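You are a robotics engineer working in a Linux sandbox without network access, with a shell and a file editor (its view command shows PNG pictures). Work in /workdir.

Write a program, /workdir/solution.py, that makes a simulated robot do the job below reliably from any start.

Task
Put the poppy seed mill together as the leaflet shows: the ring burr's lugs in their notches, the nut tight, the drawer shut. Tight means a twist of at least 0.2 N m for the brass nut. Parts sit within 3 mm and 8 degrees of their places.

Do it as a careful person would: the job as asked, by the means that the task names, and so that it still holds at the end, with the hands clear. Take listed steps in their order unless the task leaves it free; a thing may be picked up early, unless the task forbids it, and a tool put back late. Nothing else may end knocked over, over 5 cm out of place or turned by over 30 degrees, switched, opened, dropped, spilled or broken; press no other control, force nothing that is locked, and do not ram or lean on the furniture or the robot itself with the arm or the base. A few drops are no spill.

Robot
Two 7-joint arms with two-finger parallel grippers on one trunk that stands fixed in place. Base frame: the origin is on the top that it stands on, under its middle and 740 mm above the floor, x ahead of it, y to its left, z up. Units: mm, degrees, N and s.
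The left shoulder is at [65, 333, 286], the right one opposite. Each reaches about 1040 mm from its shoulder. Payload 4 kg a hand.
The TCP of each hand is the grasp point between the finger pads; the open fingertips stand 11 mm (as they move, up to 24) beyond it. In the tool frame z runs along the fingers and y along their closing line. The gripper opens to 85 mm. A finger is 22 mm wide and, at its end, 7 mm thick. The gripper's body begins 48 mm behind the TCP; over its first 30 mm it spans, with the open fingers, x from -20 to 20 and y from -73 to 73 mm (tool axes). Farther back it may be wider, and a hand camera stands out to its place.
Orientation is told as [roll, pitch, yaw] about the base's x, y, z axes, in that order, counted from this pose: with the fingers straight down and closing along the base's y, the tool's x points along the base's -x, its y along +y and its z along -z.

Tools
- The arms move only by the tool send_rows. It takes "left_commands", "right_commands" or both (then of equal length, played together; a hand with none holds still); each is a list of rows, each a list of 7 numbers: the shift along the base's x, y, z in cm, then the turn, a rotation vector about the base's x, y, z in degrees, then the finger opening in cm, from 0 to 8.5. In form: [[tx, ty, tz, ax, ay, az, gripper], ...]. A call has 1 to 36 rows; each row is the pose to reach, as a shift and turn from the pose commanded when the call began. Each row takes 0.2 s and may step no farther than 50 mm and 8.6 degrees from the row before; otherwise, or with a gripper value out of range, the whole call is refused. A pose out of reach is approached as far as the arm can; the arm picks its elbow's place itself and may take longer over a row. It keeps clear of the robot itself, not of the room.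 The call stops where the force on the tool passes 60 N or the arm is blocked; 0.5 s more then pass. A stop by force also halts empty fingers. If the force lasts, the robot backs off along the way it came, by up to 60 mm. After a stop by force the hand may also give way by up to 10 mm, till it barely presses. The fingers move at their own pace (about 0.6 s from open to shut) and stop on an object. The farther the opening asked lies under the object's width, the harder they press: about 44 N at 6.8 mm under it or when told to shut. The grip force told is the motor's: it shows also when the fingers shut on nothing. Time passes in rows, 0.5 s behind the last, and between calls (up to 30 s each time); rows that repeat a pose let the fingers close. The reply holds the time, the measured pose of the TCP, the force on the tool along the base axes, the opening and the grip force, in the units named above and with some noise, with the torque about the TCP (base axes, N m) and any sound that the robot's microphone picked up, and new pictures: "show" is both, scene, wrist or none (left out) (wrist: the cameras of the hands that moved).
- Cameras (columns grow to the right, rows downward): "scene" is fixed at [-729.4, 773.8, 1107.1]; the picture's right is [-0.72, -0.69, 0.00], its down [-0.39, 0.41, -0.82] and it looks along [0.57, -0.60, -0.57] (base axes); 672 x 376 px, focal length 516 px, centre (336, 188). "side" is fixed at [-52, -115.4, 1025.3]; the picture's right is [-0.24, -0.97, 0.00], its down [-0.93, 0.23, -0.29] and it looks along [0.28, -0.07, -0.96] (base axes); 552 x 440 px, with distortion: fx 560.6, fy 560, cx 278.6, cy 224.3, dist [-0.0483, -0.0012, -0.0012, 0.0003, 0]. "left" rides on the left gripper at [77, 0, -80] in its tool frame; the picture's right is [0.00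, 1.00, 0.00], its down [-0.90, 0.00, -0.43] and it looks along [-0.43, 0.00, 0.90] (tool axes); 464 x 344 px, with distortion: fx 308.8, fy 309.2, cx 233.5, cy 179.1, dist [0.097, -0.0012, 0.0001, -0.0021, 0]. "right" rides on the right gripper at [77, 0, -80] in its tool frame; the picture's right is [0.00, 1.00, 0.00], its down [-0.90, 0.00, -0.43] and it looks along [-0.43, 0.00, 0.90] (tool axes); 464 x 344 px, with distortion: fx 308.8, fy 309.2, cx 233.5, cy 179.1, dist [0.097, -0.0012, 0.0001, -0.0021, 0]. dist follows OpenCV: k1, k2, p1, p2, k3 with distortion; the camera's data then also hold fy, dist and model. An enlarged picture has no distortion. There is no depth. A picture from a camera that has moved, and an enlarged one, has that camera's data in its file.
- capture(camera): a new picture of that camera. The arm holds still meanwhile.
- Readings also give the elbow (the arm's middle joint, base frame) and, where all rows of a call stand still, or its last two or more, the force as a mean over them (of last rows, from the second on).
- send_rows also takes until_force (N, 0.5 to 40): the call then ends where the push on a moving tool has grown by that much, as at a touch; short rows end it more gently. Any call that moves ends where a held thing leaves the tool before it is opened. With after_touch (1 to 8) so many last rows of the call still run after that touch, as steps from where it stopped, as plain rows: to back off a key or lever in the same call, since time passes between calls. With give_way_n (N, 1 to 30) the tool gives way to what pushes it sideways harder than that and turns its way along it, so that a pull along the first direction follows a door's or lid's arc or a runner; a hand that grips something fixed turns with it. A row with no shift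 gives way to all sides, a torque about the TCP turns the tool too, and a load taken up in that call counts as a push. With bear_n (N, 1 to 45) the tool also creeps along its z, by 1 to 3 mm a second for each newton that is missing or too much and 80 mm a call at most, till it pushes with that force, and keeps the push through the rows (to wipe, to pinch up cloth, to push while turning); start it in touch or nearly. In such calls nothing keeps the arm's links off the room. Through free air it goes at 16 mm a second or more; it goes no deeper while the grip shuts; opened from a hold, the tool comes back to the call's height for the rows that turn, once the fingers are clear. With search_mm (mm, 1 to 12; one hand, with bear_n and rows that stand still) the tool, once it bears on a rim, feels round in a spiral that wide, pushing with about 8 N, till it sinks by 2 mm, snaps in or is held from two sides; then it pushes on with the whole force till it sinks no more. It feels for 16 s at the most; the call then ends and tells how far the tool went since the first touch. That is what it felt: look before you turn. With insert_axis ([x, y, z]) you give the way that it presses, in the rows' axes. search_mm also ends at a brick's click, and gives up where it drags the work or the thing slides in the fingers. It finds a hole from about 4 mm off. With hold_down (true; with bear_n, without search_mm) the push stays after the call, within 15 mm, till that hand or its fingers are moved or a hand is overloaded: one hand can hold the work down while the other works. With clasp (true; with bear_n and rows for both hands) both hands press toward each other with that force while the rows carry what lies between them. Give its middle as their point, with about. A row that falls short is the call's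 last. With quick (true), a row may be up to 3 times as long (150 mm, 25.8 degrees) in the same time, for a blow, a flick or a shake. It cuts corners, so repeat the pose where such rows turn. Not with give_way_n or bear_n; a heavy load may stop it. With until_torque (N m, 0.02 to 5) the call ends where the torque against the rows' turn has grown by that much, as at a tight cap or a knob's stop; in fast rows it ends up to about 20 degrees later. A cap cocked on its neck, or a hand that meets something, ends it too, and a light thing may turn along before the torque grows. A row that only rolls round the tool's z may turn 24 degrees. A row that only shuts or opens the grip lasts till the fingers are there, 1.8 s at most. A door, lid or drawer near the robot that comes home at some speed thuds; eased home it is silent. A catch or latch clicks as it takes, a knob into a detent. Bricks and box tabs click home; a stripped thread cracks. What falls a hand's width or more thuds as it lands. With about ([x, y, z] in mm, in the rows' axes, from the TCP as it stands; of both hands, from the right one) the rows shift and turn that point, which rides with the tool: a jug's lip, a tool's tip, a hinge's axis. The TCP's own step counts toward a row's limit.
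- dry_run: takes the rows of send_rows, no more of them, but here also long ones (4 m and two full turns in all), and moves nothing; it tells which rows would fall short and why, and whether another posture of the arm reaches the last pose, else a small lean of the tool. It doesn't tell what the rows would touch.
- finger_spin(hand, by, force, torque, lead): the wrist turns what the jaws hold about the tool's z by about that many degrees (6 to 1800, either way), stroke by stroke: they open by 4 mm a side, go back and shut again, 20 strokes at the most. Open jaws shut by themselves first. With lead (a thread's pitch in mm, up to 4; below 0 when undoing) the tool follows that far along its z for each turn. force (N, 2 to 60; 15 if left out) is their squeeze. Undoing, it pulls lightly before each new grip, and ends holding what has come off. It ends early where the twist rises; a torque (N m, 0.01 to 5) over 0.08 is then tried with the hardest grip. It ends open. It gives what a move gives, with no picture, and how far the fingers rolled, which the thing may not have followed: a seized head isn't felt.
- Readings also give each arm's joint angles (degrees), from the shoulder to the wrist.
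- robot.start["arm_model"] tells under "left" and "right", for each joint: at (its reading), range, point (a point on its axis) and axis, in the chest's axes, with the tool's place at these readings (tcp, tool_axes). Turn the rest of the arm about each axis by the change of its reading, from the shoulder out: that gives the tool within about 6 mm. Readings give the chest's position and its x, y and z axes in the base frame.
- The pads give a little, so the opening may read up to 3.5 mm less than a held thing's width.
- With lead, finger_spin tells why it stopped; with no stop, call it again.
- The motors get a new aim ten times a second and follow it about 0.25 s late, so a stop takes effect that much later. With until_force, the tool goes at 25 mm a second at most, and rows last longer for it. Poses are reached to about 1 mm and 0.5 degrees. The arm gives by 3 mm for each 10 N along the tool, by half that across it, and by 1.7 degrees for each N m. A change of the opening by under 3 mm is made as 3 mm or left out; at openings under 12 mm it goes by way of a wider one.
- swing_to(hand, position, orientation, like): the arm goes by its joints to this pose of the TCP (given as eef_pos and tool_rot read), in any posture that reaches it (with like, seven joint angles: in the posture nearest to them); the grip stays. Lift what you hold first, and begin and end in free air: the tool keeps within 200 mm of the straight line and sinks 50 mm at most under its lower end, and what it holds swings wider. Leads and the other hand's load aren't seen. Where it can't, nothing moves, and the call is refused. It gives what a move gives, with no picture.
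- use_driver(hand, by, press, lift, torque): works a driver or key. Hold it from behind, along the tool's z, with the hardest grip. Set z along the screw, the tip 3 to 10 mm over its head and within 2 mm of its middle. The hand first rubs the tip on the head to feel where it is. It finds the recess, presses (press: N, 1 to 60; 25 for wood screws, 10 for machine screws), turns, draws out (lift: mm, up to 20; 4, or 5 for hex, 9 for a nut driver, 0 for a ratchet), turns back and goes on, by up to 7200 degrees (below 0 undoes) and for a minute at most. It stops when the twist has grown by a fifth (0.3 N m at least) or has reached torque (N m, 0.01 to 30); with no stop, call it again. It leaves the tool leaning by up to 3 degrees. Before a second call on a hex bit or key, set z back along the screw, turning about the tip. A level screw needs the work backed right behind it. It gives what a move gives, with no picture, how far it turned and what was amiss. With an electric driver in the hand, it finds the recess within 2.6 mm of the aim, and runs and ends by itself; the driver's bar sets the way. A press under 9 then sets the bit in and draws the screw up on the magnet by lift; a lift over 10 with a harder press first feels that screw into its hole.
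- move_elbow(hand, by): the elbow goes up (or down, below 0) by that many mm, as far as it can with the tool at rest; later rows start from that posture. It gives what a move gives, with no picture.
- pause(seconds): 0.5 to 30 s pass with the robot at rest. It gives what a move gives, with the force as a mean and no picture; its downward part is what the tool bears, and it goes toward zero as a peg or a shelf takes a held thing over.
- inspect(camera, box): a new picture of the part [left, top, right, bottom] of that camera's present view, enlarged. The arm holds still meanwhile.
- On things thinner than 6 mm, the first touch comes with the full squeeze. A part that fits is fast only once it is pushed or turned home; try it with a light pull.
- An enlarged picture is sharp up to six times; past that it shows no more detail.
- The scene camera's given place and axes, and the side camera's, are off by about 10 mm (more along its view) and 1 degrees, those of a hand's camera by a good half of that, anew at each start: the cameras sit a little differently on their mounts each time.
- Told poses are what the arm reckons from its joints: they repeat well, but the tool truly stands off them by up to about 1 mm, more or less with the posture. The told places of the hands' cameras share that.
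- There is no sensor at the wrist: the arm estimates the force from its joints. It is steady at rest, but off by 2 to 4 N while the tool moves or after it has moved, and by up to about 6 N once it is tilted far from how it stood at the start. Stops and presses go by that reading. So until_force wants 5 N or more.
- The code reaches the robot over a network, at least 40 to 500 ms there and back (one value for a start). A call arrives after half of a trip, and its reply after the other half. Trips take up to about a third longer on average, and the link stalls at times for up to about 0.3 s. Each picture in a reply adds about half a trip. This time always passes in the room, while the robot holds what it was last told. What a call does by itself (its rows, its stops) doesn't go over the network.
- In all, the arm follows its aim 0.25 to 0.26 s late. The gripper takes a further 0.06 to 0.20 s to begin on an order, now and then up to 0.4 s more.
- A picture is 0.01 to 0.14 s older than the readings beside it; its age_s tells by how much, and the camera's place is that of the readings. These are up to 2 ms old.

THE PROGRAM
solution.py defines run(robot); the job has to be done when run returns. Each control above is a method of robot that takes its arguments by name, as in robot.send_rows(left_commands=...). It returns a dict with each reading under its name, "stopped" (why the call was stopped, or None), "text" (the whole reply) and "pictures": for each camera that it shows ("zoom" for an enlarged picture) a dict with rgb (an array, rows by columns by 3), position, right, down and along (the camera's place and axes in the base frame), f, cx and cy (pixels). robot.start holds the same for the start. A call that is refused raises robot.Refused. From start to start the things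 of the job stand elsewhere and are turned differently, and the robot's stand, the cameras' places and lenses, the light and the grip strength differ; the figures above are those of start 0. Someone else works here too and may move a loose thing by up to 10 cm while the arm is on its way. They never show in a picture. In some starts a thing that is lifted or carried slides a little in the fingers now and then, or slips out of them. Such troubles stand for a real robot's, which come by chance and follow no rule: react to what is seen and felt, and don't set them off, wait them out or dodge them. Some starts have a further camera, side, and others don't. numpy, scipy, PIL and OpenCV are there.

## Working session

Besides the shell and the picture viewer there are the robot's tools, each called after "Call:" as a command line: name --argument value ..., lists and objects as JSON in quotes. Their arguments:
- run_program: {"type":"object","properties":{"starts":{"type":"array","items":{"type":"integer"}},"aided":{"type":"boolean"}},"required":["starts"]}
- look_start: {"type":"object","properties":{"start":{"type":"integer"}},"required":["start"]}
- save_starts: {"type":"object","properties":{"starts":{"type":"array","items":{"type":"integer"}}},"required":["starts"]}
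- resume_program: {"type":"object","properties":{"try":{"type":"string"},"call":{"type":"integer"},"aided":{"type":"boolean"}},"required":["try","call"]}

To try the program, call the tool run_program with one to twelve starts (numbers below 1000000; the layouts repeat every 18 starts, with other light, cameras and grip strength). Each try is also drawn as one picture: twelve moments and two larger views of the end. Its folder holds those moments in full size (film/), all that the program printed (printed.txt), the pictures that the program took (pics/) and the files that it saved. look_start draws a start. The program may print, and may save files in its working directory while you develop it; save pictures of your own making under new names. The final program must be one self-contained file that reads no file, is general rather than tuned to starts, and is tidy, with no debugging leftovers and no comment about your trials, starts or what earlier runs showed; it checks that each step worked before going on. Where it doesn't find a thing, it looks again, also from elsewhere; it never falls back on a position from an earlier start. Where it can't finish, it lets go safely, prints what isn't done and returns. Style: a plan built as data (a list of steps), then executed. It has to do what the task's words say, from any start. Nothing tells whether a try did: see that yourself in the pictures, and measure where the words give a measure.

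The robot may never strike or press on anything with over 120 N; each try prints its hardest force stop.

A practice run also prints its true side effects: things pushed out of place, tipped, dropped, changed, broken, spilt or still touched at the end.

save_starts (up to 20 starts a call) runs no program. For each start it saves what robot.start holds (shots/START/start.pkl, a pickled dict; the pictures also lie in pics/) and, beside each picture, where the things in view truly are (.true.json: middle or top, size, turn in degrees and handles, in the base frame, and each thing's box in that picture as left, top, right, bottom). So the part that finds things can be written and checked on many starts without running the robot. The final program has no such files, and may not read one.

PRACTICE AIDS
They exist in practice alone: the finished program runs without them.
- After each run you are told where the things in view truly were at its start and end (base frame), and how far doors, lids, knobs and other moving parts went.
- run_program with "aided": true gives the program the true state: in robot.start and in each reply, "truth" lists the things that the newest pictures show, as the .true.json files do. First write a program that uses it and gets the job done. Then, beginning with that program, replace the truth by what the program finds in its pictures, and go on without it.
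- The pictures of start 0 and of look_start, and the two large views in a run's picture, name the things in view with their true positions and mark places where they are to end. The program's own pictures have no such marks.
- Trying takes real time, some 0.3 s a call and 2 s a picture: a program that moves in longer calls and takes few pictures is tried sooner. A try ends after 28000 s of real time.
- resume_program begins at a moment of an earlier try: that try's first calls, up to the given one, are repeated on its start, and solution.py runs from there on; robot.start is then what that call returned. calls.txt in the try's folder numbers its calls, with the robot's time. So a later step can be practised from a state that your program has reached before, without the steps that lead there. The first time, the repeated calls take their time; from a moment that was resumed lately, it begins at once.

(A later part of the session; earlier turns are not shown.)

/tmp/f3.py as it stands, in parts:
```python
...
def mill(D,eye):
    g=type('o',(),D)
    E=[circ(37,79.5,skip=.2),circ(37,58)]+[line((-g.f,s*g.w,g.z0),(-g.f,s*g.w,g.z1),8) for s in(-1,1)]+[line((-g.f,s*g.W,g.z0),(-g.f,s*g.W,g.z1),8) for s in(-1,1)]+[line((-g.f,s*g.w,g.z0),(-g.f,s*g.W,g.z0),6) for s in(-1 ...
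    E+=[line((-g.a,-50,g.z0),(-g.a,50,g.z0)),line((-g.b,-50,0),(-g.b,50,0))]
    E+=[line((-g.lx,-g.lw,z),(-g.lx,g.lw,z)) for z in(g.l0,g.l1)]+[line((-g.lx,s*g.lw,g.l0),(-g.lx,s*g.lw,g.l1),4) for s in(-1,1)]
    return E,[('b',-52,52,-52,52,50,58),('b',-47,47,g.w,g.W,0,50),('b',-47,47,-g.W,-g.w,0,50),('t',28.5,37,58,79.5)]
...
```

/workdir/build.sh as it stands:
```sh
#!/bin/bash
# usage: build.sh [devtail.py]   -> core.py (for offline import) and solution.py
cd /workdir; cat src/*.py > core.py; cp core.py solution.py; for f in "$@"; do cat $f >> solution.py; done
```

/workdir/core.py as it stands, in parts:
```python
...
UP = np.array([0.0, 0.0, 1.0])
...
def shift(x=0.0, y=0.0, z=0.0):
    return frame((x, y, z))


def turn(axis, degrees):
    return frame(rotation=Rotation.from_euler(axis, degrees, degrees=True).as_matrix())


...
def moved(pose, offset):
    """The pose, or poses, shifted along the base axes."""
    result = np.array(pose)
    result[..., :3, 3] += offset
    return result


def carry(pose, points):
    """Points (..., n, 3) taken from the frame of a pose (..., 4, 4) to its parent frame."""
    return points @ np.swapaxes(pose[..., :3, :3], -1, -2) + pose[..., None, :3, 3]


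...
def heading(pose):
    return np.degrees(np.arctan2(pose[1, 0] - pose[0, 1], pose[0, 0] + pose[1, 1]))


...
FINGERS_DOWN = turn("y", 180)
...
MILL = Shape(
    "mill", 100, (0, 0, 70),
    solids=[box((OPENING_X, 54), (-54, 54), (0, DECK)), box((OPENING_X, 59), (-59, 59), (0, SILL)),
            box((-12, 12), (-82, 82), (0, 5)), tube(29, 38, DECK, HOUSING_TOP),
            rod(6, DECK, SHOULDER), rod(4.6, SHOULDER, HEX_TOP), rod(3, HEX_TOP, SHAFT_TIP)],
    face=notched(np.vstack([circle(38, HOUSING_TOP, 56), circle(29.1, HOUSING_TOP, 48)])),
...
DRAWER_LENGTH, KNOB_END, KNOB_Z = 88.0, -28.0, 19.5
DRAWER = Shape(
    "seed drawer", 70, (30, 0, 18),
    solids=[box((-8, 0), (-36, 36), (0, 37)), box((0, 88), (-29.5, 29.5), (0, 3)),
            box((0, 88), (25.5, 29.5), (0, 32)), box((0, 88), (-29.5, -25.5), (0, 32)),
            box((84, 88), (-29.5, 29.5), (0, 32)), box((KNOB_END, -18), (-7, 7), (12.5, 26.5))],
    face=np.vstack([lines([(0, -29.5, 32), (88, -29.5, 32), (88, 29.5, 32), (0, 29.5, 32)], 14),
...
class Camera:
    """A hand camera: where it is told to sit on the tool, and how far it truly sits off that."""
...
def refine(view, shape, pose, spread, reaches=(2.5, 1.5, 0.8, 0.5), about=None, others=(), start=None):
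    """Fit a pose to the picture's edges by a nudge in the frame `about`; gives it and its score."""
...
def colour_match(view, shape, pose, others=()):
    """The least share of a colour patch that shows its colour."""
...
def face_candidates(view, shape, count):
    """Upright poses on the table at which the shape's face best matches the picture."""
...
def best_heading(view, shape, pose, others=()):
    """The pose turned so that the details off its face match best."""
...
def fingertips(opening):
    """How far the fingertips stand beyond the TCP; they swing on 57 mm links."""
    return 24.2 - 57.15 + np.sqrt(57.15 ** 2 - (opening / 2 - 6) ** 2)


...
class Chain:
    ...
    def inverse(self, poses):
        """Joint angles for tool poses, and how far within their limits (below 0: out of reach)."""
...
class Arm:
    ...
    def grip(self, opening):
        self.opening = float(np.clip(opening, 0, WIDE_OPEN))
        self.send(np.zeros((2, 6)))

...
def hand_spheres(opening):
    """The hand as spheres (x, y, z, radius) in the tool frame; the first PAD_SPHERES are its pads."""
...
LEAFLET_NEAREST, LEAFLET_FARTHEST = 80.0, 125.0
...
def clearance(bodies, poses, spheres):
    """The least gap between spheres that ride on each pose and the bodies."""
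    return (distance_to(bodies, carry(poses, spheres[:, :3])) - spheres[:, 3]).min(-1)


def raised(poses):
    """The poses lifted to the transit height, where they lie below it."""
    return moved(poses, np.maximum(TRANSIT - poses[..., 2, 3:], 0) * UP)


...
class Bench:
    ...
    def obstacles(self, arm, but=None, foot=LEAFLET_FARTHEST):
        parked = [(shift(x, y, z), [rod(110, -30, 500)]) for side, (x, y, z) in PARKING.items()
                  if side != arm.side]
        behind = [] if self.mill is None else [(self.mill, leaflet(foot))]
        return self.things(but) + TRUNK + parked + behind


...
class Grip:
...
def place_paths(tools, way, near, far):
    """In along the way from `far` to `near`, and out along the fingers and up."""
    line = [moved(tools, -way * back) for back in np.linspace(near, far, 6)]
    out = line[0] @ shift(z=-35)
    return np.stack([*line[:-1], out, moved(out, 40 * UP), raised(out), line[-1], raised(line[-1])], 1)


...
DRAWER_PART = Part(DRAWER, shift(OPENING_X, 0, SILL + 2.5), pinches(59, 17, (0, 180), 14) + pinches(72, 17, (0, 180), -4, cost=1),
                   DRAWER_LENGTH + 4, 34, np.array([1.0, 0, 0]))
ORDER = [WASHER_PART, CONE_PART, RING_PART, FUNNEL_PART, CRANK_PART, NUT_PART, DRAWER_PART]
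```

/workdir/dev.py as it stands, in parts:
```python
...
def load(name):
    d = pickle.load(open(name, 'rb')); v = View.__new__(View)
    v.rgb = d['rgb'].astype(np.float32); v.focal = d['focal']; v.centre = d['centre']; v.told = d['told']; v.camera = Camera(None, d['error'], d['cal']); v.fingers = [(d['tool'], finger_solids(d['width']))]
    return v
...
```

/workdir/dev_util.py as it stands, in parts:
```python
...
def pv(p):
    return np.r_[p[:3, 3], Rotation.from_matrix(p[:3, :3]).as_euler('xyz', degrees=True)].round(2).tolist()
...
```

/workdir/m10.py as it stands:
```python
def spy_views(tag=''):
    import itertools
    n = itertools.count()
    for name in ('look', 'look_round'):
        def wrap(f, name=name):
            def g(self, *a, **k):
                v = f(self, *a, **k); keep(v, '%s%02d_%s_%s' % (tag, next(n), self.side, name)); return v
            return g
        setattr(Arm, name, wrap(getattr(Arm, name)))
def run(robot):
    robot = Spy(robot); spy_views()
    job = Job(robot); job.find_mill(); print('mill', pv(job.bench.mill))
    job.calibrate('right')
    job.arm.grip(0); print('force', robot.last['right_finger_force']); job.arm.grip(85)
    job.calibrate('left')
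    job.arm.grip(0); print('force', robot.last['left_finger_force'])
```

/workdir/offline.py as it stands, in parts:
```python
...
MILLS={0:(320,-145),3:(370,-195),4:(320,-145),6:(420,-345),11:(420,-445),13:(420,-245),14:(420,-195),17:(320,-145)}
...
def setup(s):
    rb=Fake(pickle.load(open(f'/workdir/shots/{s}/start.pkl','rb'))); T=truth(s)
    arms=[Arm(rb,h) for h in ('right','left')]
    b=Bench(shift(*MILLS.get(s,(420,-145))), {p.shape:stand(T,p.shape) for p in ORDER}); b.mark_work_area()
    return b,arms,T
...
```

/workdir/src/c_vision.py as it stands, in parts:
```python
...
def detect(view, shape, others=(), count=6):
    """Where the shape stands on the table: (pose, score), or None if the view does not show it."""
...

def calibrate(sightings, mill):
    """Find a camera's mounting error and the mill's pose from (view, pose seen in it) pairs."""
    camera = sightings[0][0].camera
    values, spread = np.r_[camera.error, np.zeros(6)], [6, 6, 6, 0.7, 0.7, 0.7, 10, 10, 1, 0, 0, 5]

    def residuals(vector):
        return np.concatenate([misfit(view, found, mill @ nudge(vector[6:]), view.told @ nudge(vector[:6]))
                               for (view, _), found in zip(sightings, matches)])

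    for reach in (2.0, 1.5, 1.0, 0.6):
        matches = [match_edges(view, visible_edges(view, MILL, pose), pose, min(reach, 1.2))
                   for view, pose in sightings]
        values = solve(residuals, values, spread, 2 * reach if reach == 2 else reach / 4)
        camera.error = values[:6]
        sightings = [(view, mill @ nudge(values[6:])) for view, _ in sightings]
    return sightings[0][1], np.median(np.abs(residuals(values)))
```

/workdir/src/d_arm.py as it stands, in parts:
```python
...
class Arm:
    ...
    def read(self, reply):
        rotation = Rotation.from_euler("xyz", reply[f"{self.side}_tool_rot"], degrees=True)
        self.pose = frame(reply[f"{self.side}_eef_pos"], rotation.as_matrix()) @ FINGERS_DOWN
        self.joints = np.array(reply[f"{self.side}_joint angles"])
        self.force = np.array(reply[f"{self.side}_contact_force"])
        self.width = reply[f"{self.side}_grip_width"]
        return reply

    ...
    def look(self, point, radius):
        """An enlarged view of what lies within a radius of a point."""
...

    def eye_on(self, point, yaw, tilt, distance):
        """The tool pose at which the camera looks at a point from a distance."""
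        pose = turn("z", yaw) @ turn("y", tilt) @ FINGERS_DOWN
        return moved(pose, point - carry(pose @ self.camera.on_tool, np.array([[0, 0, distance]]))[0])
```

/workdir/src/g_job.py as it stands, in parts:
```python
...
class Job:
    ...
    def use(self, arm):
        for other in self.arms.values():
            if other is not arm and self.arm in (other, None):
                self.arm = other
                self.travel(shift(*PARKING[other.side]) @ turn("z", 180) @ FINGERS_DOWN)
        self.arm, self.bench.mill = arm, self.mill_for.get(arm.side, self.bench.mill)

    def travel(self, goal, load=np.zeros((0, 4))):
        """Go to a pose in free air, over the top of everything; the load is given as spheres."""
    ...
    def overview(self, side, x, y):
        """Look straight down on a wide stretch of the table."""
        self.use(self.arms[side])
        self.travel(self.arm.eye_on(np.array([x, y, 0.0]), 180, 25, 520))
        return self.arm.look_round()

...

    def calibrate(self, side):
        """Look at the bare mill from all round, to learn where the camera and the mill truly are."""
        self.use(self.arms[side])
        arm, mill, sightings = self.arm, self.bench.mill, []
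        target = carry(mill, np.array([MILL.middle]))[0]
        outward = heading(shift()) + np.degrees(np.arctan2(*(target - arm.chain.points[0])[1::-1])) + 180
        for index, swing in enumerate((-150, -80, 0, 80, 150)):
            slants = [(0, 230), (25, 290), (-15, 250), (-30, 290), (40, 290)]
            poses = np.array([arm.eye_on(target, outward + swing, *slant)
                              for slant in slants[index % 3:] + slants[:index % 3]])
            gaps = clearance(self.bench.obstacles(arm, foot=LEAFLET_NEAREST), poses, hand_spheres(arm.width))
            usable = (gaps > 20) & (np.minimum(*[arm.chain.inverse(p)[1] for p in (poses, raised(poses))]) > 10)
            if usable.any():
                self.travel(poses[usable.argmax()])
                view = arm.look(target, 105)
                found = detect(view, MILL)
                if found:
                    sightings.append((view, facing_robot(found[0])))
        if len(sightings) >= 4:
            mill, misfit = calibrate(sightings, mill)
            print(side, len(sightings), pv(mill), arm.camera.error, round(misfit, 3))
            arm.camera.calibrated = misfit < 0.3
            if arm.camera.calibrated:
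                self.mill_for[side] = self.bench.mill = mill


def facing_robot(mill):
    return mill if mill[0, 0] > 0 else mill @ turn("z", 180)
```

```bash
cd /workdir
cat > /tmp/d2.py <<'E'
import sys; sys.path.insert(0,'/workdir')
from offline import *
p=DRAWER_PART
def knob(roll,tilt,yaw): return Grip(shift(-26,0,KNOB_Z)@turn('x',roll)@turn('y',-tilt)@turn('z',yaw)@FINGERS_DOWN@shift(z=7-fingertips(17)),17,abs(roll)/25+abs(tilt)/25)
G=[(r,t,y) for r in (-35,-25,-15,15,25,35) for t in (14,18,22,26) for y in (180,)]
for s in (6,11):
    b,arms,T=setup(s)
    for q in ORDER[:-1]: del b.loose[q.shape]; b.fitted[q.shape]=q.seat
    print('layout',s)
    for arm in arms:
        for r,t,y in G:
            if (r>0)!=(arm.side=='right'): continue
            g=knob(r,t,y); tool=(b.mill@p.seat@g.tool)[None]; row=[]
            P=place_paths(tool,p.way,0,p.entry); S=hand_spheres(g.width+8)
            O=b.obstacles(arm,DRAWER); gaps=np.array([clearance([o],P,S).min() for o in O])
            m=arm.chain.inverse(P[0,[0,-2,-1]])[1]
            if m.min()>0: print(' ',arm.side,r,t,y,gaps.round(0),m.round(0))
E
python3 /tmp/d2.py
```

```text
layout 6
  left -35 14 180 [ 13.  56.  39.  38.   0.  36.  34. 198. 219. 437.  56. 172. 228.] [57.  5. 59.]
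  left -35 18 180 [ 13.  56.  40.  40.   4.  42.  40. 190. 207. 436.  48. 172. 241.] [ 0.  3. 59.]
  left -25 14 180 [ 13.  57.  40.  39.   0.  20.  17. 238. 251. 476.  52. 155. 234.] [68. 62. 70.]
  left -25 18 180 [ 13.  57.  41.  41.   4.  27.  23. 231. 240. 475.  44. 155. 247.] [67. 54. 71.]
  left -25 22 180 [ 13.  57.  41.  41.   9.  34.  30. 225. 230. 474.  30. 155. 254.] [59. 42. 71.]
  left -25 26 180 [ 13.  57.  42.  41.  13.  42.  37. 220. 221. 475.  16. 155. 254.] [46. 34. 65.]
  left -15 14 180 [ 11.  58.  41.  40.   6.   7.   1. 272. 286. 519.  37. 140. 239.] [61. 68. 54.]
  left -15 18 180 [ 13.  58.  41.  42.   9.  15.   9. 266. 275. 517.  20. 140. 251.] [63. 69. 55.]
  left -15 22 180 [ 13.  58.  42.  42.  12.  24.  17. 260. 266. 516.   3. 140. 255.] [64. 66. 55.]
  left -15 26 180 [ 13.  58.  43.  43.  14.  32.  26. 255. 257. 516. -13. 140. 255.] [65. 58. 55.]
layout 11
  right 25 14 180 [ 13.  57.  40.  39.   0.  -3.  17. 424. 457. 719. 126. 888. 234.] [15.  6. 20.]
  right 25 18 180 [ 13.  57.  41.  41.   4.   5.  23. 421. 453. 717. 120. 888. 247.] [12.  4. 18.]
  right 25 22 180 [ 13.  57.  41.  41.   9.  14.  30. 418. 450. 715. 114. 888. 254.] [ 9.  2. 16.]
  right 25 26 180 [ 13.  57.  42.  41.  13.  23.  37. 415. 446. 713. 109. 887. 254.] [ 6.  0. 14.]
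  right 35 14 180 [ 13.  56.  39.  38.   0.  -2.  34. 434. 470. 726. 138. 898. 228.] [21. 14. 24.]
  right 35 18 180 [ 13.  56.  40.  40.   4.   6.  40. 433. 467. 725. 132. 897. 241.] [19. 12. 22.]
  right 35 22 180 [ 13.  56.  41.  40.   9.  14.  46. 431. 464. 725. 126. 897. 253.] [16. 10. 20.]
  right 35 26 180 [ 13.  56.  41.  40.  13.  23.  53. 429. 460. 725. 120. 897. 253.] [13.  8. 18.]
  left -35 14 180 [ 13.  56.  39.  38.   0.  36.  34. 274. 293. 534.  32.  78. 228.] [62. 64. 59.]
  left -35 18 180 [ 13.  56.  40.  40.   4.  42.  40. 268. 284. 534.  13.  78. 241.] [63. 46. 59.]
  left -35 22 180 [ 13.  56.  41.  40.   9.  48.  46. 264. 277. 532.  -5.  78. 253.] [53. 34. 59.]
  left -35 26 180 [ 13.  56.  41.  40.  13.  55.  53. 262. 272. 532. -23.  78. 253.] [40. 27. 59.]
  left -25 14 180 [ 13.  57.  40.  39.   0.  20.  17. 318. 329. 574.  26.  63. 234.] [46. 54. 39.]
  left -25 18 180 [ 13.  57.  41.  41.   4.  27.  23. 312. 320. 573.   7.  63. 247.] [47. 54. 40.]
  left -25 22 180 [ 13.  57.  41.  41.   9.  34.  30. 308. 313. 573. -11.  63. 254.] [48. 54. 41.]
  left -25 26 180 [ 13.  57.  42.  41.  13.  42.  37. 305. 308. 574. -28.  63. 254.] [49. 53. 41.]
```

```bash
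cd /workdir && python3 - <<'E'
s=open('src/d_arm.py').read()
i=s.index('    def eye_on')
s=s[:i]+'''    def eye_on(self, point, distance, slant, spin=0.0, bearing=None):
        """The tool pose at which the camera looks at a point from a distance.

        The hand slants back from the bearing (its shoulder's to the point, if left out). With no
        spin about its own axis its camera is outermost, and looks straight down at a slant of 25.
        """
        if bearing is None:
            bearing = np.degrees(np.arctan2(*(point - self.chain.points[0])[1::-1]))
        pose = turn("z", bearing) @ turn("y", -slant) @ turn("z", 180 + spin) @ FINGERS_DOWN
        return moved(pose, point - carry(pose @ self.camera.on_tool, distance * UP[None])[0])
'''
open('src/d_arm.py','w').write(s)
s=open('src/g_job.py').read()
s=s.replace('eye_on(np.array([x, y, 0.0]), 180, 25, 520)','eye_on(np.array([x, y, 0.0]), 520, 25, bearing=0)')
i=s.index('    def calibrate(self'); j=s.index('def facing_robot')
s=s[:i]+'''    def look_from(self, poses, point, radius):
        """A view of a point from the first of the poses that the arm can take, or None."""
        arm, poses = self.arm, np.array(poses)
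        gaps = clearance(self.bench.obstacles(arm, foot=LEAFLET_NEAREST), poses, hand_spheres(arm.width))
        margins = np.minimum(arm.chain.inverse(poses)[1], arm.chain.inverse(raised(poses))[1])
        usable = (gaps > 20) & (margins > 10) & ((poses @ arm.camera.on_tool)[:, 2, 2] < -0.55)
        if not usable.any():
            return None
        self.travel(poses[usable.argmax()])
        return arm.look(point, radius)

    def calibrate(self, side):
        """Look at the bare mill from all round, to learn where the camera and the mill truly are."""
        self.use(self.arms[side])
        arm, mill, sightings = self.arm, self.bench.mill, []
        target = carry(mill, np.array([MILL.middle]))[0]
        for spin, distance in ((-145, 230), (-75, 290), (0, 230), (75, 290), (145, 230)):
            view = self.look_from([arm.eye_on(target, distance, slant, share * spin)
                                   for share in (1, 0.7, 0.5) for slant in (18, 5, 30, 42, -10)], target, 105)
            found = view and detect(view, MILL)
            if found:
                sightings.append((view, facing_robot(found[0])))
        if len(sightings) >= 4:
            mill, misfit = calibrate(sightings, mill, 1.0 if self.mill_for else 10.0)
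            print(side, len(sightings), pv(mill), arm.camera.error, round(misfit, 3))
            arm.camera.calibrated = misfit < 0.3
            if arm.camera.calibrated:
                self.mill_for[side] = self.bench.mill = mill


'''+s[j:]
open('src/g_job.py','w').write(s)
s=open('src/c_vision.py').read()
s=s.replace('def calibrate(sightings, mill):','def calibrate(sightings, mill, doubt):').replace('0.7, 0.7, 0.7, 10, 10, 1, 0, 0, 5]','0.7, 0.7, 0.7, doubt, doubt, 1, 0, 0, 5]')
open('src/c_vision.py','w').write(s)
E
./build.sh dev_util.py m10.py; python3 -c "import solution"
```

```text
(no output)
```

Call:
run_program --starts '[24,29,1,2,3,4,5,8,9]'

```text
start 24: the program ran to its end; ended at 130 s after 50 calls; force stops 0; side effects: none; picture: runs/022_start24/film.png
truly, at the start (base frame, mm): thrust washer middle [235.0, -525.0, 4.0], turned 7.0 degrees; cone burr middle [356.0, -435.0, 13.0], turned 16.0 degrees; ring burr middle [316.0, -536.0, 17.0], turned -11.0 degrees; brass funnel middle [333.0, -173.0, 20.0], turned 63.0 degrees; crank middle [245.0, -311.0, 21.0], turned -62.0 degrees; seed drawer middle [178.0, -443.0, 19.0], turned -91.0 degrees; brass nut middle [351.0, -325.0, 7.0], turned -136.0 degrees; leaflet middle [602.0, -304.0, 133.0], turned -93.0 degrees; gingerbread man middle [418.0, 65.0, 44.0], turned -90.0 degrees; sugar snowman middle [410.0, -25.0, 24.0], turned -90.0 degrees; gingerbread tree middle [460.0, 65.0, 50.0], turned -90.0 degrees; gingerbread fence middle [376.0, 65.0, 29.0], turned -90.0 degrees; gingerbread fence middle [334.0, 65.0, 29.0], turned -90.0 degrees; gingerbread tree middle [502.0, 65.0, 50.0], turned -90.0 degrees; green gumdrop middle [275.0, -24.0, 9.0], turned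 -90.0 degrees; yellow gumdrop middle [275.0, 28.0, 9.0], turned -90.0 degrees
truly, at the end (base frame, mm): thrust washer middle [235.0, -525.0, 4.0], turned 7.0 degrees; cone burr middle [356.0, -435.0, 13.0], turned 16.0 degrees; ring burr middle [316.0, -536.0, 17.0], turned -11.0 degrees; brass funnel middle [333.0, -173.0, 20.0], turned 63.0 degrees; crank middle [245.0, -311.0, 21.0], turned -62.0 degrees; seed drawer middle [178.0, -443.0, 19.0], turned -91.0 degrees; brass nut middle [351.0, -325.0, 7.0], turned -136.0 degrees; leaflet middle [602.0, -304.0, 133.0], turned -93.0 degrees; sugar snowman middle [410.0, -25.0, 24.0], turned -90.0 degrees; green gumdrop middle [275.0, -24.0, 9.0], turned -90.0 degrees; green gumdrop middle [225.0, -24.0, 9.0], turned -90.0 degrees; gingerbread man middle [418.0, 65.0, 44.0], turned -90.0 degrees; gingerbread tree middle [460.0, 65.0, 50.0], turned -90.0 degrees; yellow gumdrop middle [275.0, 28.0, 9.0], turned -90.0 degrees; gingerbread fence middle [376.0, 65.0, 29.0], turned -90.0 degrees; gingerbread tree middle [502.0, 65.0, 50.0], turned -90.0 degrees
mill [418.16, -348.3, -8.68, 0.0, 0.0, 0.33]
right 5 [419.81, -344.28, -4.04, 0.0, 0.0, 0.17] [-4.31 -0.07 -3.84  0.25 -0.02  0.21] 0.186
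force 17.2
force 17.3

start 29: the program ran to its end; ended at 118 s after 51 calls; force stops 0; side effects: none; picture: runs/022_start29/film.png
truly, at the start (base frame, mm): thrust washer middle [124.0, -605.0, 4.0], turned -170.0 degrees; cone burr middle [343.0, -355.0, 13.0], turned -73.0 degrees; ring burr middle [258.0, -641.0, 17.0], turned 60.0 degrees; brass funnel middle [417.0, -244.0, 20.0], turned -140.0 degrees; crank middle [230.0, -534.0, 21.0], turned 149.0 degrees; seed drawer middle [199.0, -291.0, 19.0], turned 143.0 degrees; brass nut middle [295.0, -424.0, 7.0], turned -19.0 degrees; gingerbread tree middle [460.0, -35.0, 50.0], turned -90.0 degrees; gingerbread tree middle [502.0, -35.0, 50.0], turned -90.0 degrees; gingerbread man middle [418.0, -35.0, 44.0], turned -90.0 degrees; gingerbread fence middle [376.0, -35.0, 29.0], turned -90.0 degrees; gingerbread fence middle [334.0, -35.0, 29.0], turned -90.0 degrees; biscuit rack middle [418.0, -35.0, 10.0], turned -90.0 degrees; leaflet middle [634.0, 165.0, 133.0], turned -90.0 degrees; sugar snowman middle [410.0, -125.0, 24.0], turned -90.0 degrees; red gumdrop middle [275.0, -20.0, 9.0], turned -90.0 degrees
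truly, at the end (base frame, mm): thrust washer middle [124.0, -605.0, 4.0], turned -170.0 degrees; cone burr middle [343.0, -355.0, 13.0], turned -73.0 degrees; ring burr middle [258.0, -641.0, 17.0], turned 60.0 degrees; brass funnel middle [417.0, -244.0, 20.0], turned -140.0 degrees; crank middle [230.0, -534.0, 21.0], turned 149.0 degrees; seed drawer middle [199.0, -291.0, 19.0], turned 143.0 degrees; brass nut middle [295.0, -424.0, 7.0], turned -19.0 degrees; leaflet middle [620.0, -398.0, 133.0], turned -95.0 degrees; sugar snowman middle [410.0, -125.0, 24.0], turned -90.0 degrees; green gumdrop middle [275.0, -124.0, 9.0], turned -90.0 degrees; green gumdrop middle [225.0, -124.0, 9.0], turned -90.0 degrees; gingerbread man middle [418.0, -35.0, 44.0], turned -90.0 degrees; yellow gumdrop middle [275.0, -72.0, 9.0], turned -90.0 degrees; gingerbread tree middle [460.0, -35.0, 50.0], turned -90.0 degrees; gingerbread fence middle [376.0, -35.0, 29.0], turned -90.0 degrees; gingerbread fence middle [334.0, -35.0, 29.0], turned -90.0 degrees
mill [418.77, -441.42, 2.68, 0.0, 0.0, -0.5]
right 5 [419.07, -445.37, 2.95, 0.0, 0.0, -0.02] [ 0.36  0.83  0.44  0.1   0.57 -0.45] 0.157
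force 27.6
left 5 [419.9, -443.18, 2.02, 0.0, 0.0, 0.44] [-2.39  0.39 -5.91  0.03  0.01 -0.41] 0.217
force 30.6

start 1: the program ran to its end; ended at 112 s after 49 calls; force stops 0; side effects: none; picture: runs/022_start1/film.png
truly, at the start (base frame, mm): thrust washer middle [323.0, -366.0, 4.0], turned -26.0 degrees; cone burr middle [353.0, -312.0, 13.0], turned 93.0 degrees; ring burr middle [271.0, -165.0, 17.0], turned 0.0 degrees; brass funnel middle [448.0, 78.0, 20.0], turned 79.0 degrees; crank middle [151.0, -161.0, 21.0], turned -136.0 degrees; seed drawer middle [245.0, 3.0, 19.0], turned -23.0 degrees; brass nut middle [412.0, -249.0, 7.0], turned 21.0 degrees; leaflet middle [634.0, -179.0, 133.0], turned -90.0 degrees
truly, at the end (base frame, mm): thrust washer middle [323.0, -366.0, 4.0], turned -26.0 degrees; cone burr middle [353.0, -312.0, 13.0], turned 93.0 degrees; ring burr middle [271.0, -165.0, 17.0], turned 0.0 degrees; brass funnel middle [448.0, 78.0, 20.0], turned 79.0 degrees; crank middle [151.0, -161.0, 21.0], turned -136.0 degrees; seed drawer middle [245.0, 3.0, 19.0], turned -23.0 degrees; brass nut middle [412.0, -249.0, 7.0], turned 21.0 degrees; leaflet middle [634.0, -179.0, 133.0], turned -90.0 degrees; sugar snowman middle [410.0, 175.0, 24.0], turned -90.0 degrees; green gumdrop middle [275.0, 176.0, 9.0], turned -90.0 degrees; green gumdrop middle [225.0, 176.0, 9.0], turned -90.0 degrees; gingerbread man middle [418.0, 265.0, 44.0], turned -90.0 degrees; yellow gumdrop middle [275.0, 228.0, 9.0], turned -90.0 degrees; gingerbread tree middle [460.0, 265.0, 50.0], turned -90.0 degrees; gingerbread fence middle [376.0, 265.0, 29.0], turned -90.0 degrees; gingerbread fence middle [334.0, 265.0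, 29.0], turned -90.0 degrees
mill [423.24, -152.88, 7.11, 0.0, 0.0, 0.44]
force 22.9
left 5 [418.02, -144.06, 7.2, 0.0, 0.0, -0.2] [-3.24  7.43  0.78  0.01 -0.5   0.58] 0.146
force 22.4

start 2: the program ran to its end; ended at 117 s after 49 calls; force stops 0; side effects: none; picture: runs/022_start2/film.png
truly, at the start (base frame, mm): thrust washer middle [281.0, -293.0, 4.0], turned -115.0 degrees; cone burr middle [315.0, -144.0, 13.0], turned 155.0 degrees; ring burr middle [177.0, -185.0, 17.0], turned -178.0 degrees; brass funnel middle [414.0, 43.0, 20.0], turned -31.0 degrees; crank middle [404.0, -291.0, 21.0], turned 126.0 degrees; seed drawer middle [136.0, -24.0, 19.0], turned 63.0 degrees; brass nut middle [298.0, -54.0, 7.0], turned 84.0 degrees; leaflet middle [631.0, -113.0, 133.0], turned -91.0 degrees; sugar snowman middle [410.0, 175.0, 24.0], turned -90.0 degrees
truly, at the end (base frame, mm): thrust washer middle [281.0, -293.0, 4.0], turned -115.0 degrees; cone burr middle [315.0, -144.0, 13.0], turned 155.0 degrees; ring burr middle [177.0, -185.0, 17.0], turned -178.0 degrees; brass funnel middle [414.0, 43.0, 20.0], turned -31.0 degrees; crank middle [404.0, -291.0, 21.0], turned 126.0 degrees; seed drawer middle [136.0, -24.0, 19.0], turned 63.0 degrees; brass nut middle [298.0, -54.0, 7.0], turned 84.0 degrees; leaflet middle [631.0, -113.0, 133.0], turned -91.0 degrees; sugar snowman middle [410.0, 175.0, 24.0], turned -90.0 degrees; green gumdrop middle [275.0, 176.0, 9.0], turned -90.0 degrees; green gumdrop middle [225.0, 176.0, 9.0], turned -90.0 degrees; yellow gumdrop middle [275.0, 228.0, 9.0], turned -90.0 degrees; gingerbread fence middle [376.0, 265.0, 29.0], turned -90.0 degrees; gingerbread fence middle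 [334.0, 265.0, 29.0], turned -90.0 degrees; gingerbread tree middle [502.0, 265.0, 50.0], turned -90.0 degrees; biscuit rack middle [418.0, 265.0, 10.0], turned -90.0 degrees
mill [415.68, -138.73, 0.61, 0.0, 0.0, -0.24]
right 5 [420.09, -145.22, 0.81, 0.0, 0.0, -0.68] [ 2.12 -0.74 -1.63 -0.54 -0.36  0.56] 0.171
force 24.5
left 5 [419.73, -145.12, 0.96, 0.0, 0.0, 0.33] [ 2.53 -5.5   0.14 -0.34  0.6  -0.37] 0.21
force 25.5

start 3: the program ran to its end; ended at 130 s after 49 calls; force stops 0; side effects: none; picture: runs/022_start3/film.png
truly, at the start (base frame, mm): thrust washer middle [160.0, -401.0, 4.0], turned 147.0 degrees; cone burr middle [381.0, -421.0, 13.0], turned 156.0 degrees; ring burr middle [425.0, -338.0, 17.0], turned 103.0 degrees; brass funnel middle [388.0, -18.0, 20.0], turned -112.0 degrees; crank middle [230.0, -243.0, 21.0], turned -12.0 degrees; seed drawer middle [225.0, -13.0, 19.0], turned -120.0 degrees; brass nut middle [214.0, -326.0, 7.0], turned 131.0 degrees; leaflet middle [581.0, -223.0, 133.0], turned -88.0 degrees; sugar snowman middle [360.0, 125.0, 24.0], turned -90.0 degrees; gingerbread tree middle [452.0, 215.0, 50.0], turned -90.0 degrees; gingerbread tree middle [410.0, 215.0, 50.0], turned -90.0 degrees; gingerbread man middle [368.0, 215.0, 44.0], turned -90.0 degrees; gingerbread fence middle [326.0, 215.0, 29.0], turned -90.0 degrees; biscuit rack middle [368.0, 215.0, 10.0], turned -90.0 degrees; green gumdrop middle [225.0, 126.0, 9.0], turned -90.0 degrees
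truly, at the end (base frame, mm): thrust washer middle [160.0, -401.0, 4.0], turned 147.0 degrees; cone burr middle [381.0, -421.0, 13.0], turned 156.0 degrees; ring burr middle [425.0, -338.0, 17.0], turned 103.0 degrees; brass funnel middle [388.0, -18.0, 20.0], turned -112.0 degrees; crank middle [230.0, -243.0, 21.0], turned -12.0 degrees; seed drawer middle [225.0, -13.0, 19.0], turned -120.0 degrees; brass nut middle [214.0, -326.0, 7.0], turned 131.0 degrees; leaflet middle [581.0, -223.0, 133.0], turned -88.0 degrees; sugar snowman middle [360.0, 125.0, 24.0], turned -90.0 degrees; green gumdrop middle [225.0, 126.0, 9.0], turned -90.0 degrees; green gumdrop middle [175.0, 126.0, 9.0], turned -90.0 degrees; gingerbread man middle [368.0, 215.0, 44.0], turned -90.0 degrees; gingerbread tree middle [410.0, 215.0, 50.0], turned -90.0 degrees; yellow gumdrop middle [225.0, 178.0, 9.0], turned -90.0 degrees; gingerbread fence middle [326.0, 215.0, 29.0], turned -90.0 degrees; gingerbread tree middle [452.0, 215.0, 50.0], turned -90.0 degrees
mill [372.66, -198.34, 6.88, 0.0, 0.0, 0.11]
right 5 [369.79, -195.82, 0.27, 0.0, 0.0, 0.16] [-6.18 -3.96  4.47  0.13  0.43 -0.83] 0.246
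force 25.7
left 5 [369.19, -194.88, 0.14, 0.0, 0.0, -0.17] [-1.93  0.7   6.57 -0.28 -0.12  0.3 ] 0.171
force 27.5

start 4: the program ran to its end; ended at 135 s after 49 calls; force stops 0; side effects: none; picture: runs/022_start4/film.png
truly, at the start (base frame, mm): thrust washer middle [205.0, -295.0, 4.0], turned -94.0 degrees; cone burr middle [214.0, -231.0, 13.0], turned 33.0 degrees; ring burr middle [345.0, -289.0, 17.0], turned 102.0 degrees; brass funnel middle [316.0, 23.0, 20.0], turned 62.0 degrees; crank middle [26.0, -121.0, 21.0], turned 139.0 degrees; seed drawer middle [123.0, 47.0, 19.0], turned -20.0 degrees; brass nut middle [193.0, -343.0, 7.0], turned 73.0 degrees; leaflet middle [532.0, -163.0, 133.0], turned -91.0 degrees; gingerbread tree middle [402.0, 265.0, 50.0], turned -90.0 degrees; sugar snowman middle [310.0, 175.0, 24.0], turned -90.0 degrees; gingerbread tree middle [360.0, 265.0, 50.0], turned -90.0 degrees
truly, at the end (base frame, mm): thrust washer middle [205.0, -295.0, 4.0], turned -94.0 degrees; cone burr middle [214.0, -231.0, 13.0], turned 33.0 degrees; ring burr middle [345.0, -289.0, 17.0], turned 102.0 degrees; brass funnel middle [316.0, 23.0, 20.0], turned 62.0 degrees; crank middle [26.0, -121.0, 21.0], turned 139.0 degrees; seed drawer middle [123.0, 47.0, 19.0], turned -20.0 degrees; brass nut middle [193.0, -343.0, 7.0], turned 73.0 degrees; leaflet middle [532.0, -163.0, 133.0], turned -91.0 degrees; sugar snowman middle [310.0, 175.0, 24.0], turned -90.0 degrees; green gumdrop middle [175.0, 176.0, 9.0], turned -90.0 degrees; green gumdrop middle [125.0, 176.0, 9.0], turned -90.0 degrees; gingerbread man middle [318.0, 265.0, 44.0], turned -90.0 degrees; gingerbread tree middle [360.0, 265.0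, 50.0], turned -90.0 degrees; yellow gumdrop middle [175.0, 228.0, 9.0], turned -90.0 degrees; gingerbread fence middle [276.0, 265.0, 29.0], turned -90.0 degrees; gingerbread tree middle [402.0, 265.0, 50.0], turned -90.0 degrees
mill [320.68, -146.23, 3.7, 0.0, 0.0, -0.12]
right 5 [320.26, -144.7, -0.53, 0.0, 0.0, 0.13] [-2.12  0.46  4.41  0.02  0.04 -0.23] 0.189
force 32.7
left 5 [319.45, -144.96, -0.74, 0.0, 0.0, -0.14] [-6.35  4.28 -7.13  0.06  0.43  0.16] 0.143
force 32.2

start 5: the program ran to its end; ended at 119 s after 49 calls; force stops 0; side effects: none; picture: runs/022_start5/film.png
truly, at the start (base frame, mm): thrust washer middle [361.0, -215.0, 4.0], turned 128.0 degrees; cone burr middle [282.0, -344.0, 13.0], turned 54.0 degrees; ring burr middle [175.0, -310.0, 17.0], turned -162.0 degrees; brass funnel middle [316.0, 83.0, 20.0], turned -90.0 degrees; crank middle [447.0, -303.0, 21.0], turned -138.0 degrees; seed drawer middle [161.0, -63.0, 19.0], turned -161.0 degrees; brass nut middle [495.0, -177.0, 7.0], turned 133.0 degrees; leaflet middle [630.0, -69.0, 133.0], turned -91.0 degrees; sugar snowman middle [410.0, 175.0, 24.0], turned -90.0 degrees
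truly, at the end (base frame, mm): thrust washer middle [361.0, -215.0, 4.0], turned 128.0 degrees; cone burr middle [282.0, -344.0, 13.0], turned 54.0 degrees; ring burr middle [175.0, -310.0, 17.0], turned -162.0 degrees; brass funnel middle [316.0, 83.0, 20.0], turned -90.0 degrees; crank middle [447.0, -303.0, 21.0], turned -138.0 degrees; seed drawer middle [161.0, -63.0, 19.0], turned -161.0 degrees; brass nut middle [495.0, -177.0, 7.0], turned 133.0 degrees; leaflet middle [630.0, -69.0, 133.0], turned -91.0 degrees; sugar snowman middle [410.0, 175.0, 24.0], turned -90.0 degrees; green gumdrop middle [275.0, 176.0, 9.0], turned -90.0 degrees; green gumdrop middle [225.0, 176.0, 9.0], turned -90.0 degrees; gingerbread man middle [418.0, 265.0, 44.0], turned -90.0 degrees; yellow gumdrop middle [275.0, 228.0, 9.0], turned -90.0 degrees; gingerbread tree middle [460.0, 265.0, 50.0], turned -90.0 degrees; gingerbread fence middle [376.0, 265.0, 29.0], turned -90.0 degrees; gingerbread fence middle [334.0, 265.0, 29.0], turned -90.0 degrees
mill [415.55, -145.07, -1.36, 0.0, 0.0, 0.32]
right 5 [418.96, -144.43, -0.95, 0.0, 0.0, -0.0] [ 2.42 -1.8   3.08  0.1  -0.71  0.3 ] 0.175
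force 20.0
left 5 [419.29, -145.38, -0.56, 0.0, 0.0, -0.33] [ 3.79 -1.21 -3.31  0.57 -0.1   0.31] 0.222
force 19.9

start 8: the program ran to its end; ended at 123 s after 53 calls; force stops 0; side effects: none; picture: runs/022_start8/film.png
truly, at the start (base frame, mm): thrust washer middle [424.0, -304.0, 4.0], turned 169.0 degrees; cone burr middle [307.0, -256.0, 13.0], turned -136.0 degrees; ring burr middle [164.0, -297.0, 17.0], turned -171.0 degrees; brass funnel middle [399.0, 13.0, 20.0], turned -178.0 degrees; crank middle [317.0, -82.0, 21.0], turned -95.0 degrees; seed drawer middle [184.0, -181.0, 19.0], turned 76.0 degrees; brass nut middle [313.0, -321.0, 7.0], turned 169.0 degrees; leaflet middle [637.0, -128.0, 133.0], turned -89.0 degrees; sugar snowman middle [410.0, 175.0, 24.0], turned -90.0 degrees
truly, at the end (base frame, mm): thrust washer middle [424.0, -304.0, 4.0], turned 169.0 degrees; cone burr middle [307.0, -256.0, 13.0], turned -136.0 degrees; ring burr middle [164.0, -297.0, 17.0], turned -171.0 degrees; brass funnel middle [399.0, 13.0, 20.0], turned -178.0 degrees; crank middle [317.0, -82.0, 21.0], turned -95.0 degrees; seed drawer middle [184.0, -181.0, 19.0], turned 76.0 degrees; brass nut middle [313.0, -321.0, 7.0], turned 169.0 degrees; leaflet middle [637.0, -128.0, 133.0], turned -89.0 degrees; sugar snowman middle [410.0, 175.0, 24.0], turned -90.0 degrees; green gumdrop middle [275.0, 176.0, 9.0], turned -90.0 degrees; green gumdrop middle [225.0, 176.0, 9.0], turned -90.0 degrees; gingerbread man middle [418.0, 265.0, 44.0], turned -90.0 degrees; yellow gumdrop middle [275.0, 228.0, 9.0], turned -90.0 degrees; gingerbread tree middle [460.0, 265.0, 50.0], turned -90.0 degrees; gingerbread fence middle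 [376.0, 265.0, 29.0], turned -90.0 degrees; gingerbread fence middle [334.0, 265.0, 29.0], turned -90.0 degrees
mill [416.97, -146.76, -9.13, 0.0, 0.0, 0.51]
right 5 [421.81, -144.87, -8.78, 0.0, 0.0, -0.07] [ 0.58 -2.68  3.58  0.09 -0.37  0.71] 0.236
force 19.3
left 5 [422.12, -146.84, -7.91, 0.0, 0.0, 0.19] [-3.22  0.33  6.45 -0.4  -0.1  -0.27] 0.168
force 19.4

start 9: the program ran to its end; ended at 120 s after 49 calls; force stops 0; side effects: none; picture: runs/022_start9/film.png
truly, at the start (base frame, mm): thrust washer middle [229.0, -336.0, 4.0], turned 50.0 degrees; cone burr middle [166.0, -295.0, 13.0], turned -102.0 degrees; ring burr middle [420.0, -304.0, 17.0], turned -83.0 degrees; brass funnel middle [454.0, 19.0, 20.0], turned 6.0 degrees; crank middle [319.0, -260.0, 21.0], turned 40.0 degrees; seed drawer middle [292.0, -89.0, 19.0], turned 113.0 degrees; brass nut middle [144.0, -117.0, 7.0], turned 31.0 degrees; leaflet middle [637.0, -163.0, 133.0], turned -89.0 degrees; sugar snowman middle [410.0, 175.0, 24.0], turned -90.0 degrees; gingerbread tree middle [502.0, 265.0, 50.0], turned -90.0 degrees; gingerbread tree middle [460.0, 265.0, 50.0], turned -90.0 degrees; gingerbread man middle [418.0, 265.0, 44.0], turned -90.0 degrees; biscuit rack middle [418.0, 265.0, 10.0], turned -90.0 degrees; gingerbread fence middle [376.0, 265.0, 29.0], turned -90.0 degrees; green gumdrop middle [275.0, 176.0, 9.0], turned -90.0 degrees
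truly, at the end (base frame, mm): thrust washer middle [229.0, -336.0, 4.0], turned 50.0 degrees; cone burr middle [166.0, -295.0, 13.0], turned -102.0 degrees; ring burr middle [420.0, -304.0, 17.0], turned -83.0 degrees; brass funnel middle [454.0, 19.0, 20.0], turned 6.0 degrees; crank middle [319.0, -260.0, 21.0], turned 40.0 degrees; seed drawer middle [292.0, -89.0, 19.0], turned 113.0 degrees; brass nut middle [144.0, -117.0, 7.0], turned 31.0 degrees; leaflet middle [637.0, -163.0, 133.0], turned -89.0 degrees; sugar snowman middle [410.0, 175.0, 24.0], turned -90.0 degrees; green gumdrop middle [275.0, 176.0, 9.0], turned -90.0 degrees; green gumdrop middle [225.0, 176.0, 9.0], turned -90.0 degrees; gingerbread man middle [418.0, 265.0, 44.0], turned -90.0 degrees; yellow gumdrop middle [275.0, 228.0, 9.0], turned -90.0 degrees; gingerbread tree middle [460.0, 265.0, 50.0], turned -90.0 degrees; gingerbread fence middle [376.0, 265.0, 29.0], turned -90.0 degrees; gingerbread fence middle [334.0, 265.0, 29.0], turned -90.0 degrees
mill [421.1, -143.76, -6.17, 0.0, 0.0, -0.22]
right 5 [421.34, -144.64, -5.92, 0.0, 0.0, -0.06] [-0.21 -4.17 -0.47 -0.21  0.12 -0.21] 0.183
force 17.0
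left 4 [421.86, -145.37, -5.02, 0.0, 0.0, -0.41] [ 2.59  2.7  18.12 -0.05 -0.35  0.21] 0.158
force 18.3
```

```bash
cd /workdir && cat > ev.py <<'E'
from offline import *
import re
RUNS=sorted(glob.glob('/workdir/runs/020_start*')+glob.glob('/workdir/runs/022_start*'))
def views(run):
    cams={h:Camera(None) for h in ('left','right')}; out=[]
    for f in sorted(glob.glob(run+'/[0-9][0-9]_*.pkl')):
        v=load(f[:-4]); h=f.split('/')[-1].split('_')[1]; v.camera=cams[h]; v.side=h; v.name=f.split('/')[-1][:-4]; out.append(v)
    return out,cams
def layout(run): return int(run.split('start')[-1])%18
def mill_of(run): return shift(*MILLS.get(layout(run),(420,-145)))
E
cat > /tmp/e1.py <<'E'
import sys; sys.path.insert(0,'/workdir')
from ev import *
for run in RUNS:
    V,cams=views(run); M=mill_of(run); row=[]
    for v in V:
        if 'round' in v.name: continue
        best=None
        for pose in face_candidates(v,MILL,6):
            if np.linalg.norm((pose-M)[:2,3])<20:
                c0=colour_match(v,MILL,pose); p,s=refine(v,MILL,pose,[20,20,5,0,0,0]); p=best_heading(v,MILL,p); p,s=refine(v,MILL,p,[20,20,5,0,0,10],(1.2,.8,.5))
                best=(c0,s,colour_match(v,MILL,p),(heading(p)+90)%180-90); break
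        row.append('   none    ' if not best else '%.1f/%.2f/%.1f%s'%(*best[:3],'!' if abs(best[3])>2 else ' '))
    print(run[-8:],' '.join(row))
E
python3 /tmp/e1.py
```

```text
Traceback (most recent call last):
  File "/tmp/e1.py", line 4, in <module>
    V,cams=views(run); M=mill_of(run); row=[]
           ~~~~~^^^^^
  File "/workdir/ev.py", line 7, in views
    v=load(f[:-4]); h=f.split('/')[-1].split('_')[1]; v.camera=cams[h]; v.side=h; v.name=f.split('/')[-1][:-4]; out.append(v)
  File "/workdir/dev.py", line 1076, in load
    d = pickle.load(open(name, 'rb')); v = View.__new__(View)
                    ~~~~^^^^^^^^^^^^
FileNotFoundError: [Errno 2] No such file or directory: '/workdir/runs/020_start0/00_left_look_round'
```

```bash
cd /workdir && sed -i 's/load(f\[:-4\])/load(f)/' ev.py && ./build.sh dev_util.py && cp solution.py dev.py && wc -l core.py && python3 /tmp/e1.py
```

```text
1069 core.py
0_start0 1.0/0.89/1.0  1.0/0.92/1.0  1.0/0.84/1.0  0.9/0.90/0.9  1.0/0.95/1.0  1.0/0.85/0.9  1.0/0.93/1.0  1.0/0.91/1.0  1.0/0.90/1.0  1.0/0.88/1.0 
_start11 0.9/0.80/1.0  1.0/0.90/1.0  1.0/0.49/1.0  0.8/0.87/0.9  1.0/0.92/1.0  1.0/0.86/1.0  0.9/0.91/0.9  1.0/0.85/0.9 
0_start6 0.9/0.82/1.0  1.0/0.90/1.0  0.8/0.80/0.9  0.8/0.88/0.9  1.0/0.90/1.0  1.0/0.86/1.0  0.9/0.89/0.9  1.0/0.88/1.0 
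2_start1 0.7/0.29/0.7! 0.7/0.39/0.6! 0.5/0.33/0.5! 0.8/0.36/0.8! 0.8/0.36/0.8! 1.0/0.82/1.0  1.0/0.83/1.0  0.9/0.85/1.0  0.8/0.88/0.8  1.0/0.81/1.0 
2_start2 1.0/0.80/1.0  0.9/0.86/0.9  1.0/0.83/1.0  1.0/0.85/1.0  1.0/0.81/1.0  1.0/0.87/1.0  1.0/0.87/1.0  1.0/0.88/1.0  0.8/0.92/0.8  0.9/0.88/1.0 
_start24 1.0/0.87/1.0  1.0/0.86/0.9  1.0/0.89/1.0  1.0/0.88/0.9  1.0/0.87/0.9  0.7/0.34/0.7! 0.6/0.37/0.7! 0.7/0.26/0.7! 0.8/0.92/0.8  0.8/0.87/1.0 
_start29 1.0/0.83/1.0  1.0/0.88/0.9  1.0/0.88/1.0  0.9/0.90/0.9  1.0/0.85/1.0  1.0/0.86/1.0  0.9/0.87/0.9  1.0/0.91/1.0  0.9/0.86/0.9  1.0/0.86/1.0 
2_start3 1.0/0.75/1.0  0.9/0.85/0.9  0.9/0.80/0.9  0.9/0.82/1.0  1.0/0.78/1.0  1.0/0.77/1.0  0.9/0.84/0.9  0.9/0.87/1.0  0.8/0.90/0.9  0.8/0.83/0.9 
2_start4 0.9/0.88/0.9  1.0/0.91/1.0  0.7/0.89/0.8  0.9/0.88/0.9  1.0/0.88/1.0  1.0/0.81/1.0  1.0/0.85/0.9  1.0/0.88/1.0  1.0/0.91/0.8  1.0/0.83/0.9 
2_start5 1.0/0.83/1.0  0.9/0.91/0.9  0.9/0.87/1.0  0.9/0.90/0.9  0.9/0.85/1.0  1.0/0.81/1.0  1.0/0.84/1.0  1.0/0.86/1.0  0.9/0.88/0.8  0.9/0.83/0.9 
2_start8 1.0/0.85/1.0  1.0/0.93/0.9  1.0/0.86/1.0  1.0/0.88/1.0  1.0/0.86/1.0  1.0/0.82/1.0  1.0/0.85/1.0  1.0/0.83/1.0  0.8/0.88/0.9  1.0/0.84/1.0 
2_start9 1.0/0.82/1.0  1.0/0.86/1.0  1.0/0.84/0.9  1.0/0.86/0.9  1.0/0.80/1.0  1.0/0.83/1.0  0.9/0.87/1.0  0.7/0.42/0.8! 0.8/0.90/0.9  0.9/0.85/1.0 
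```

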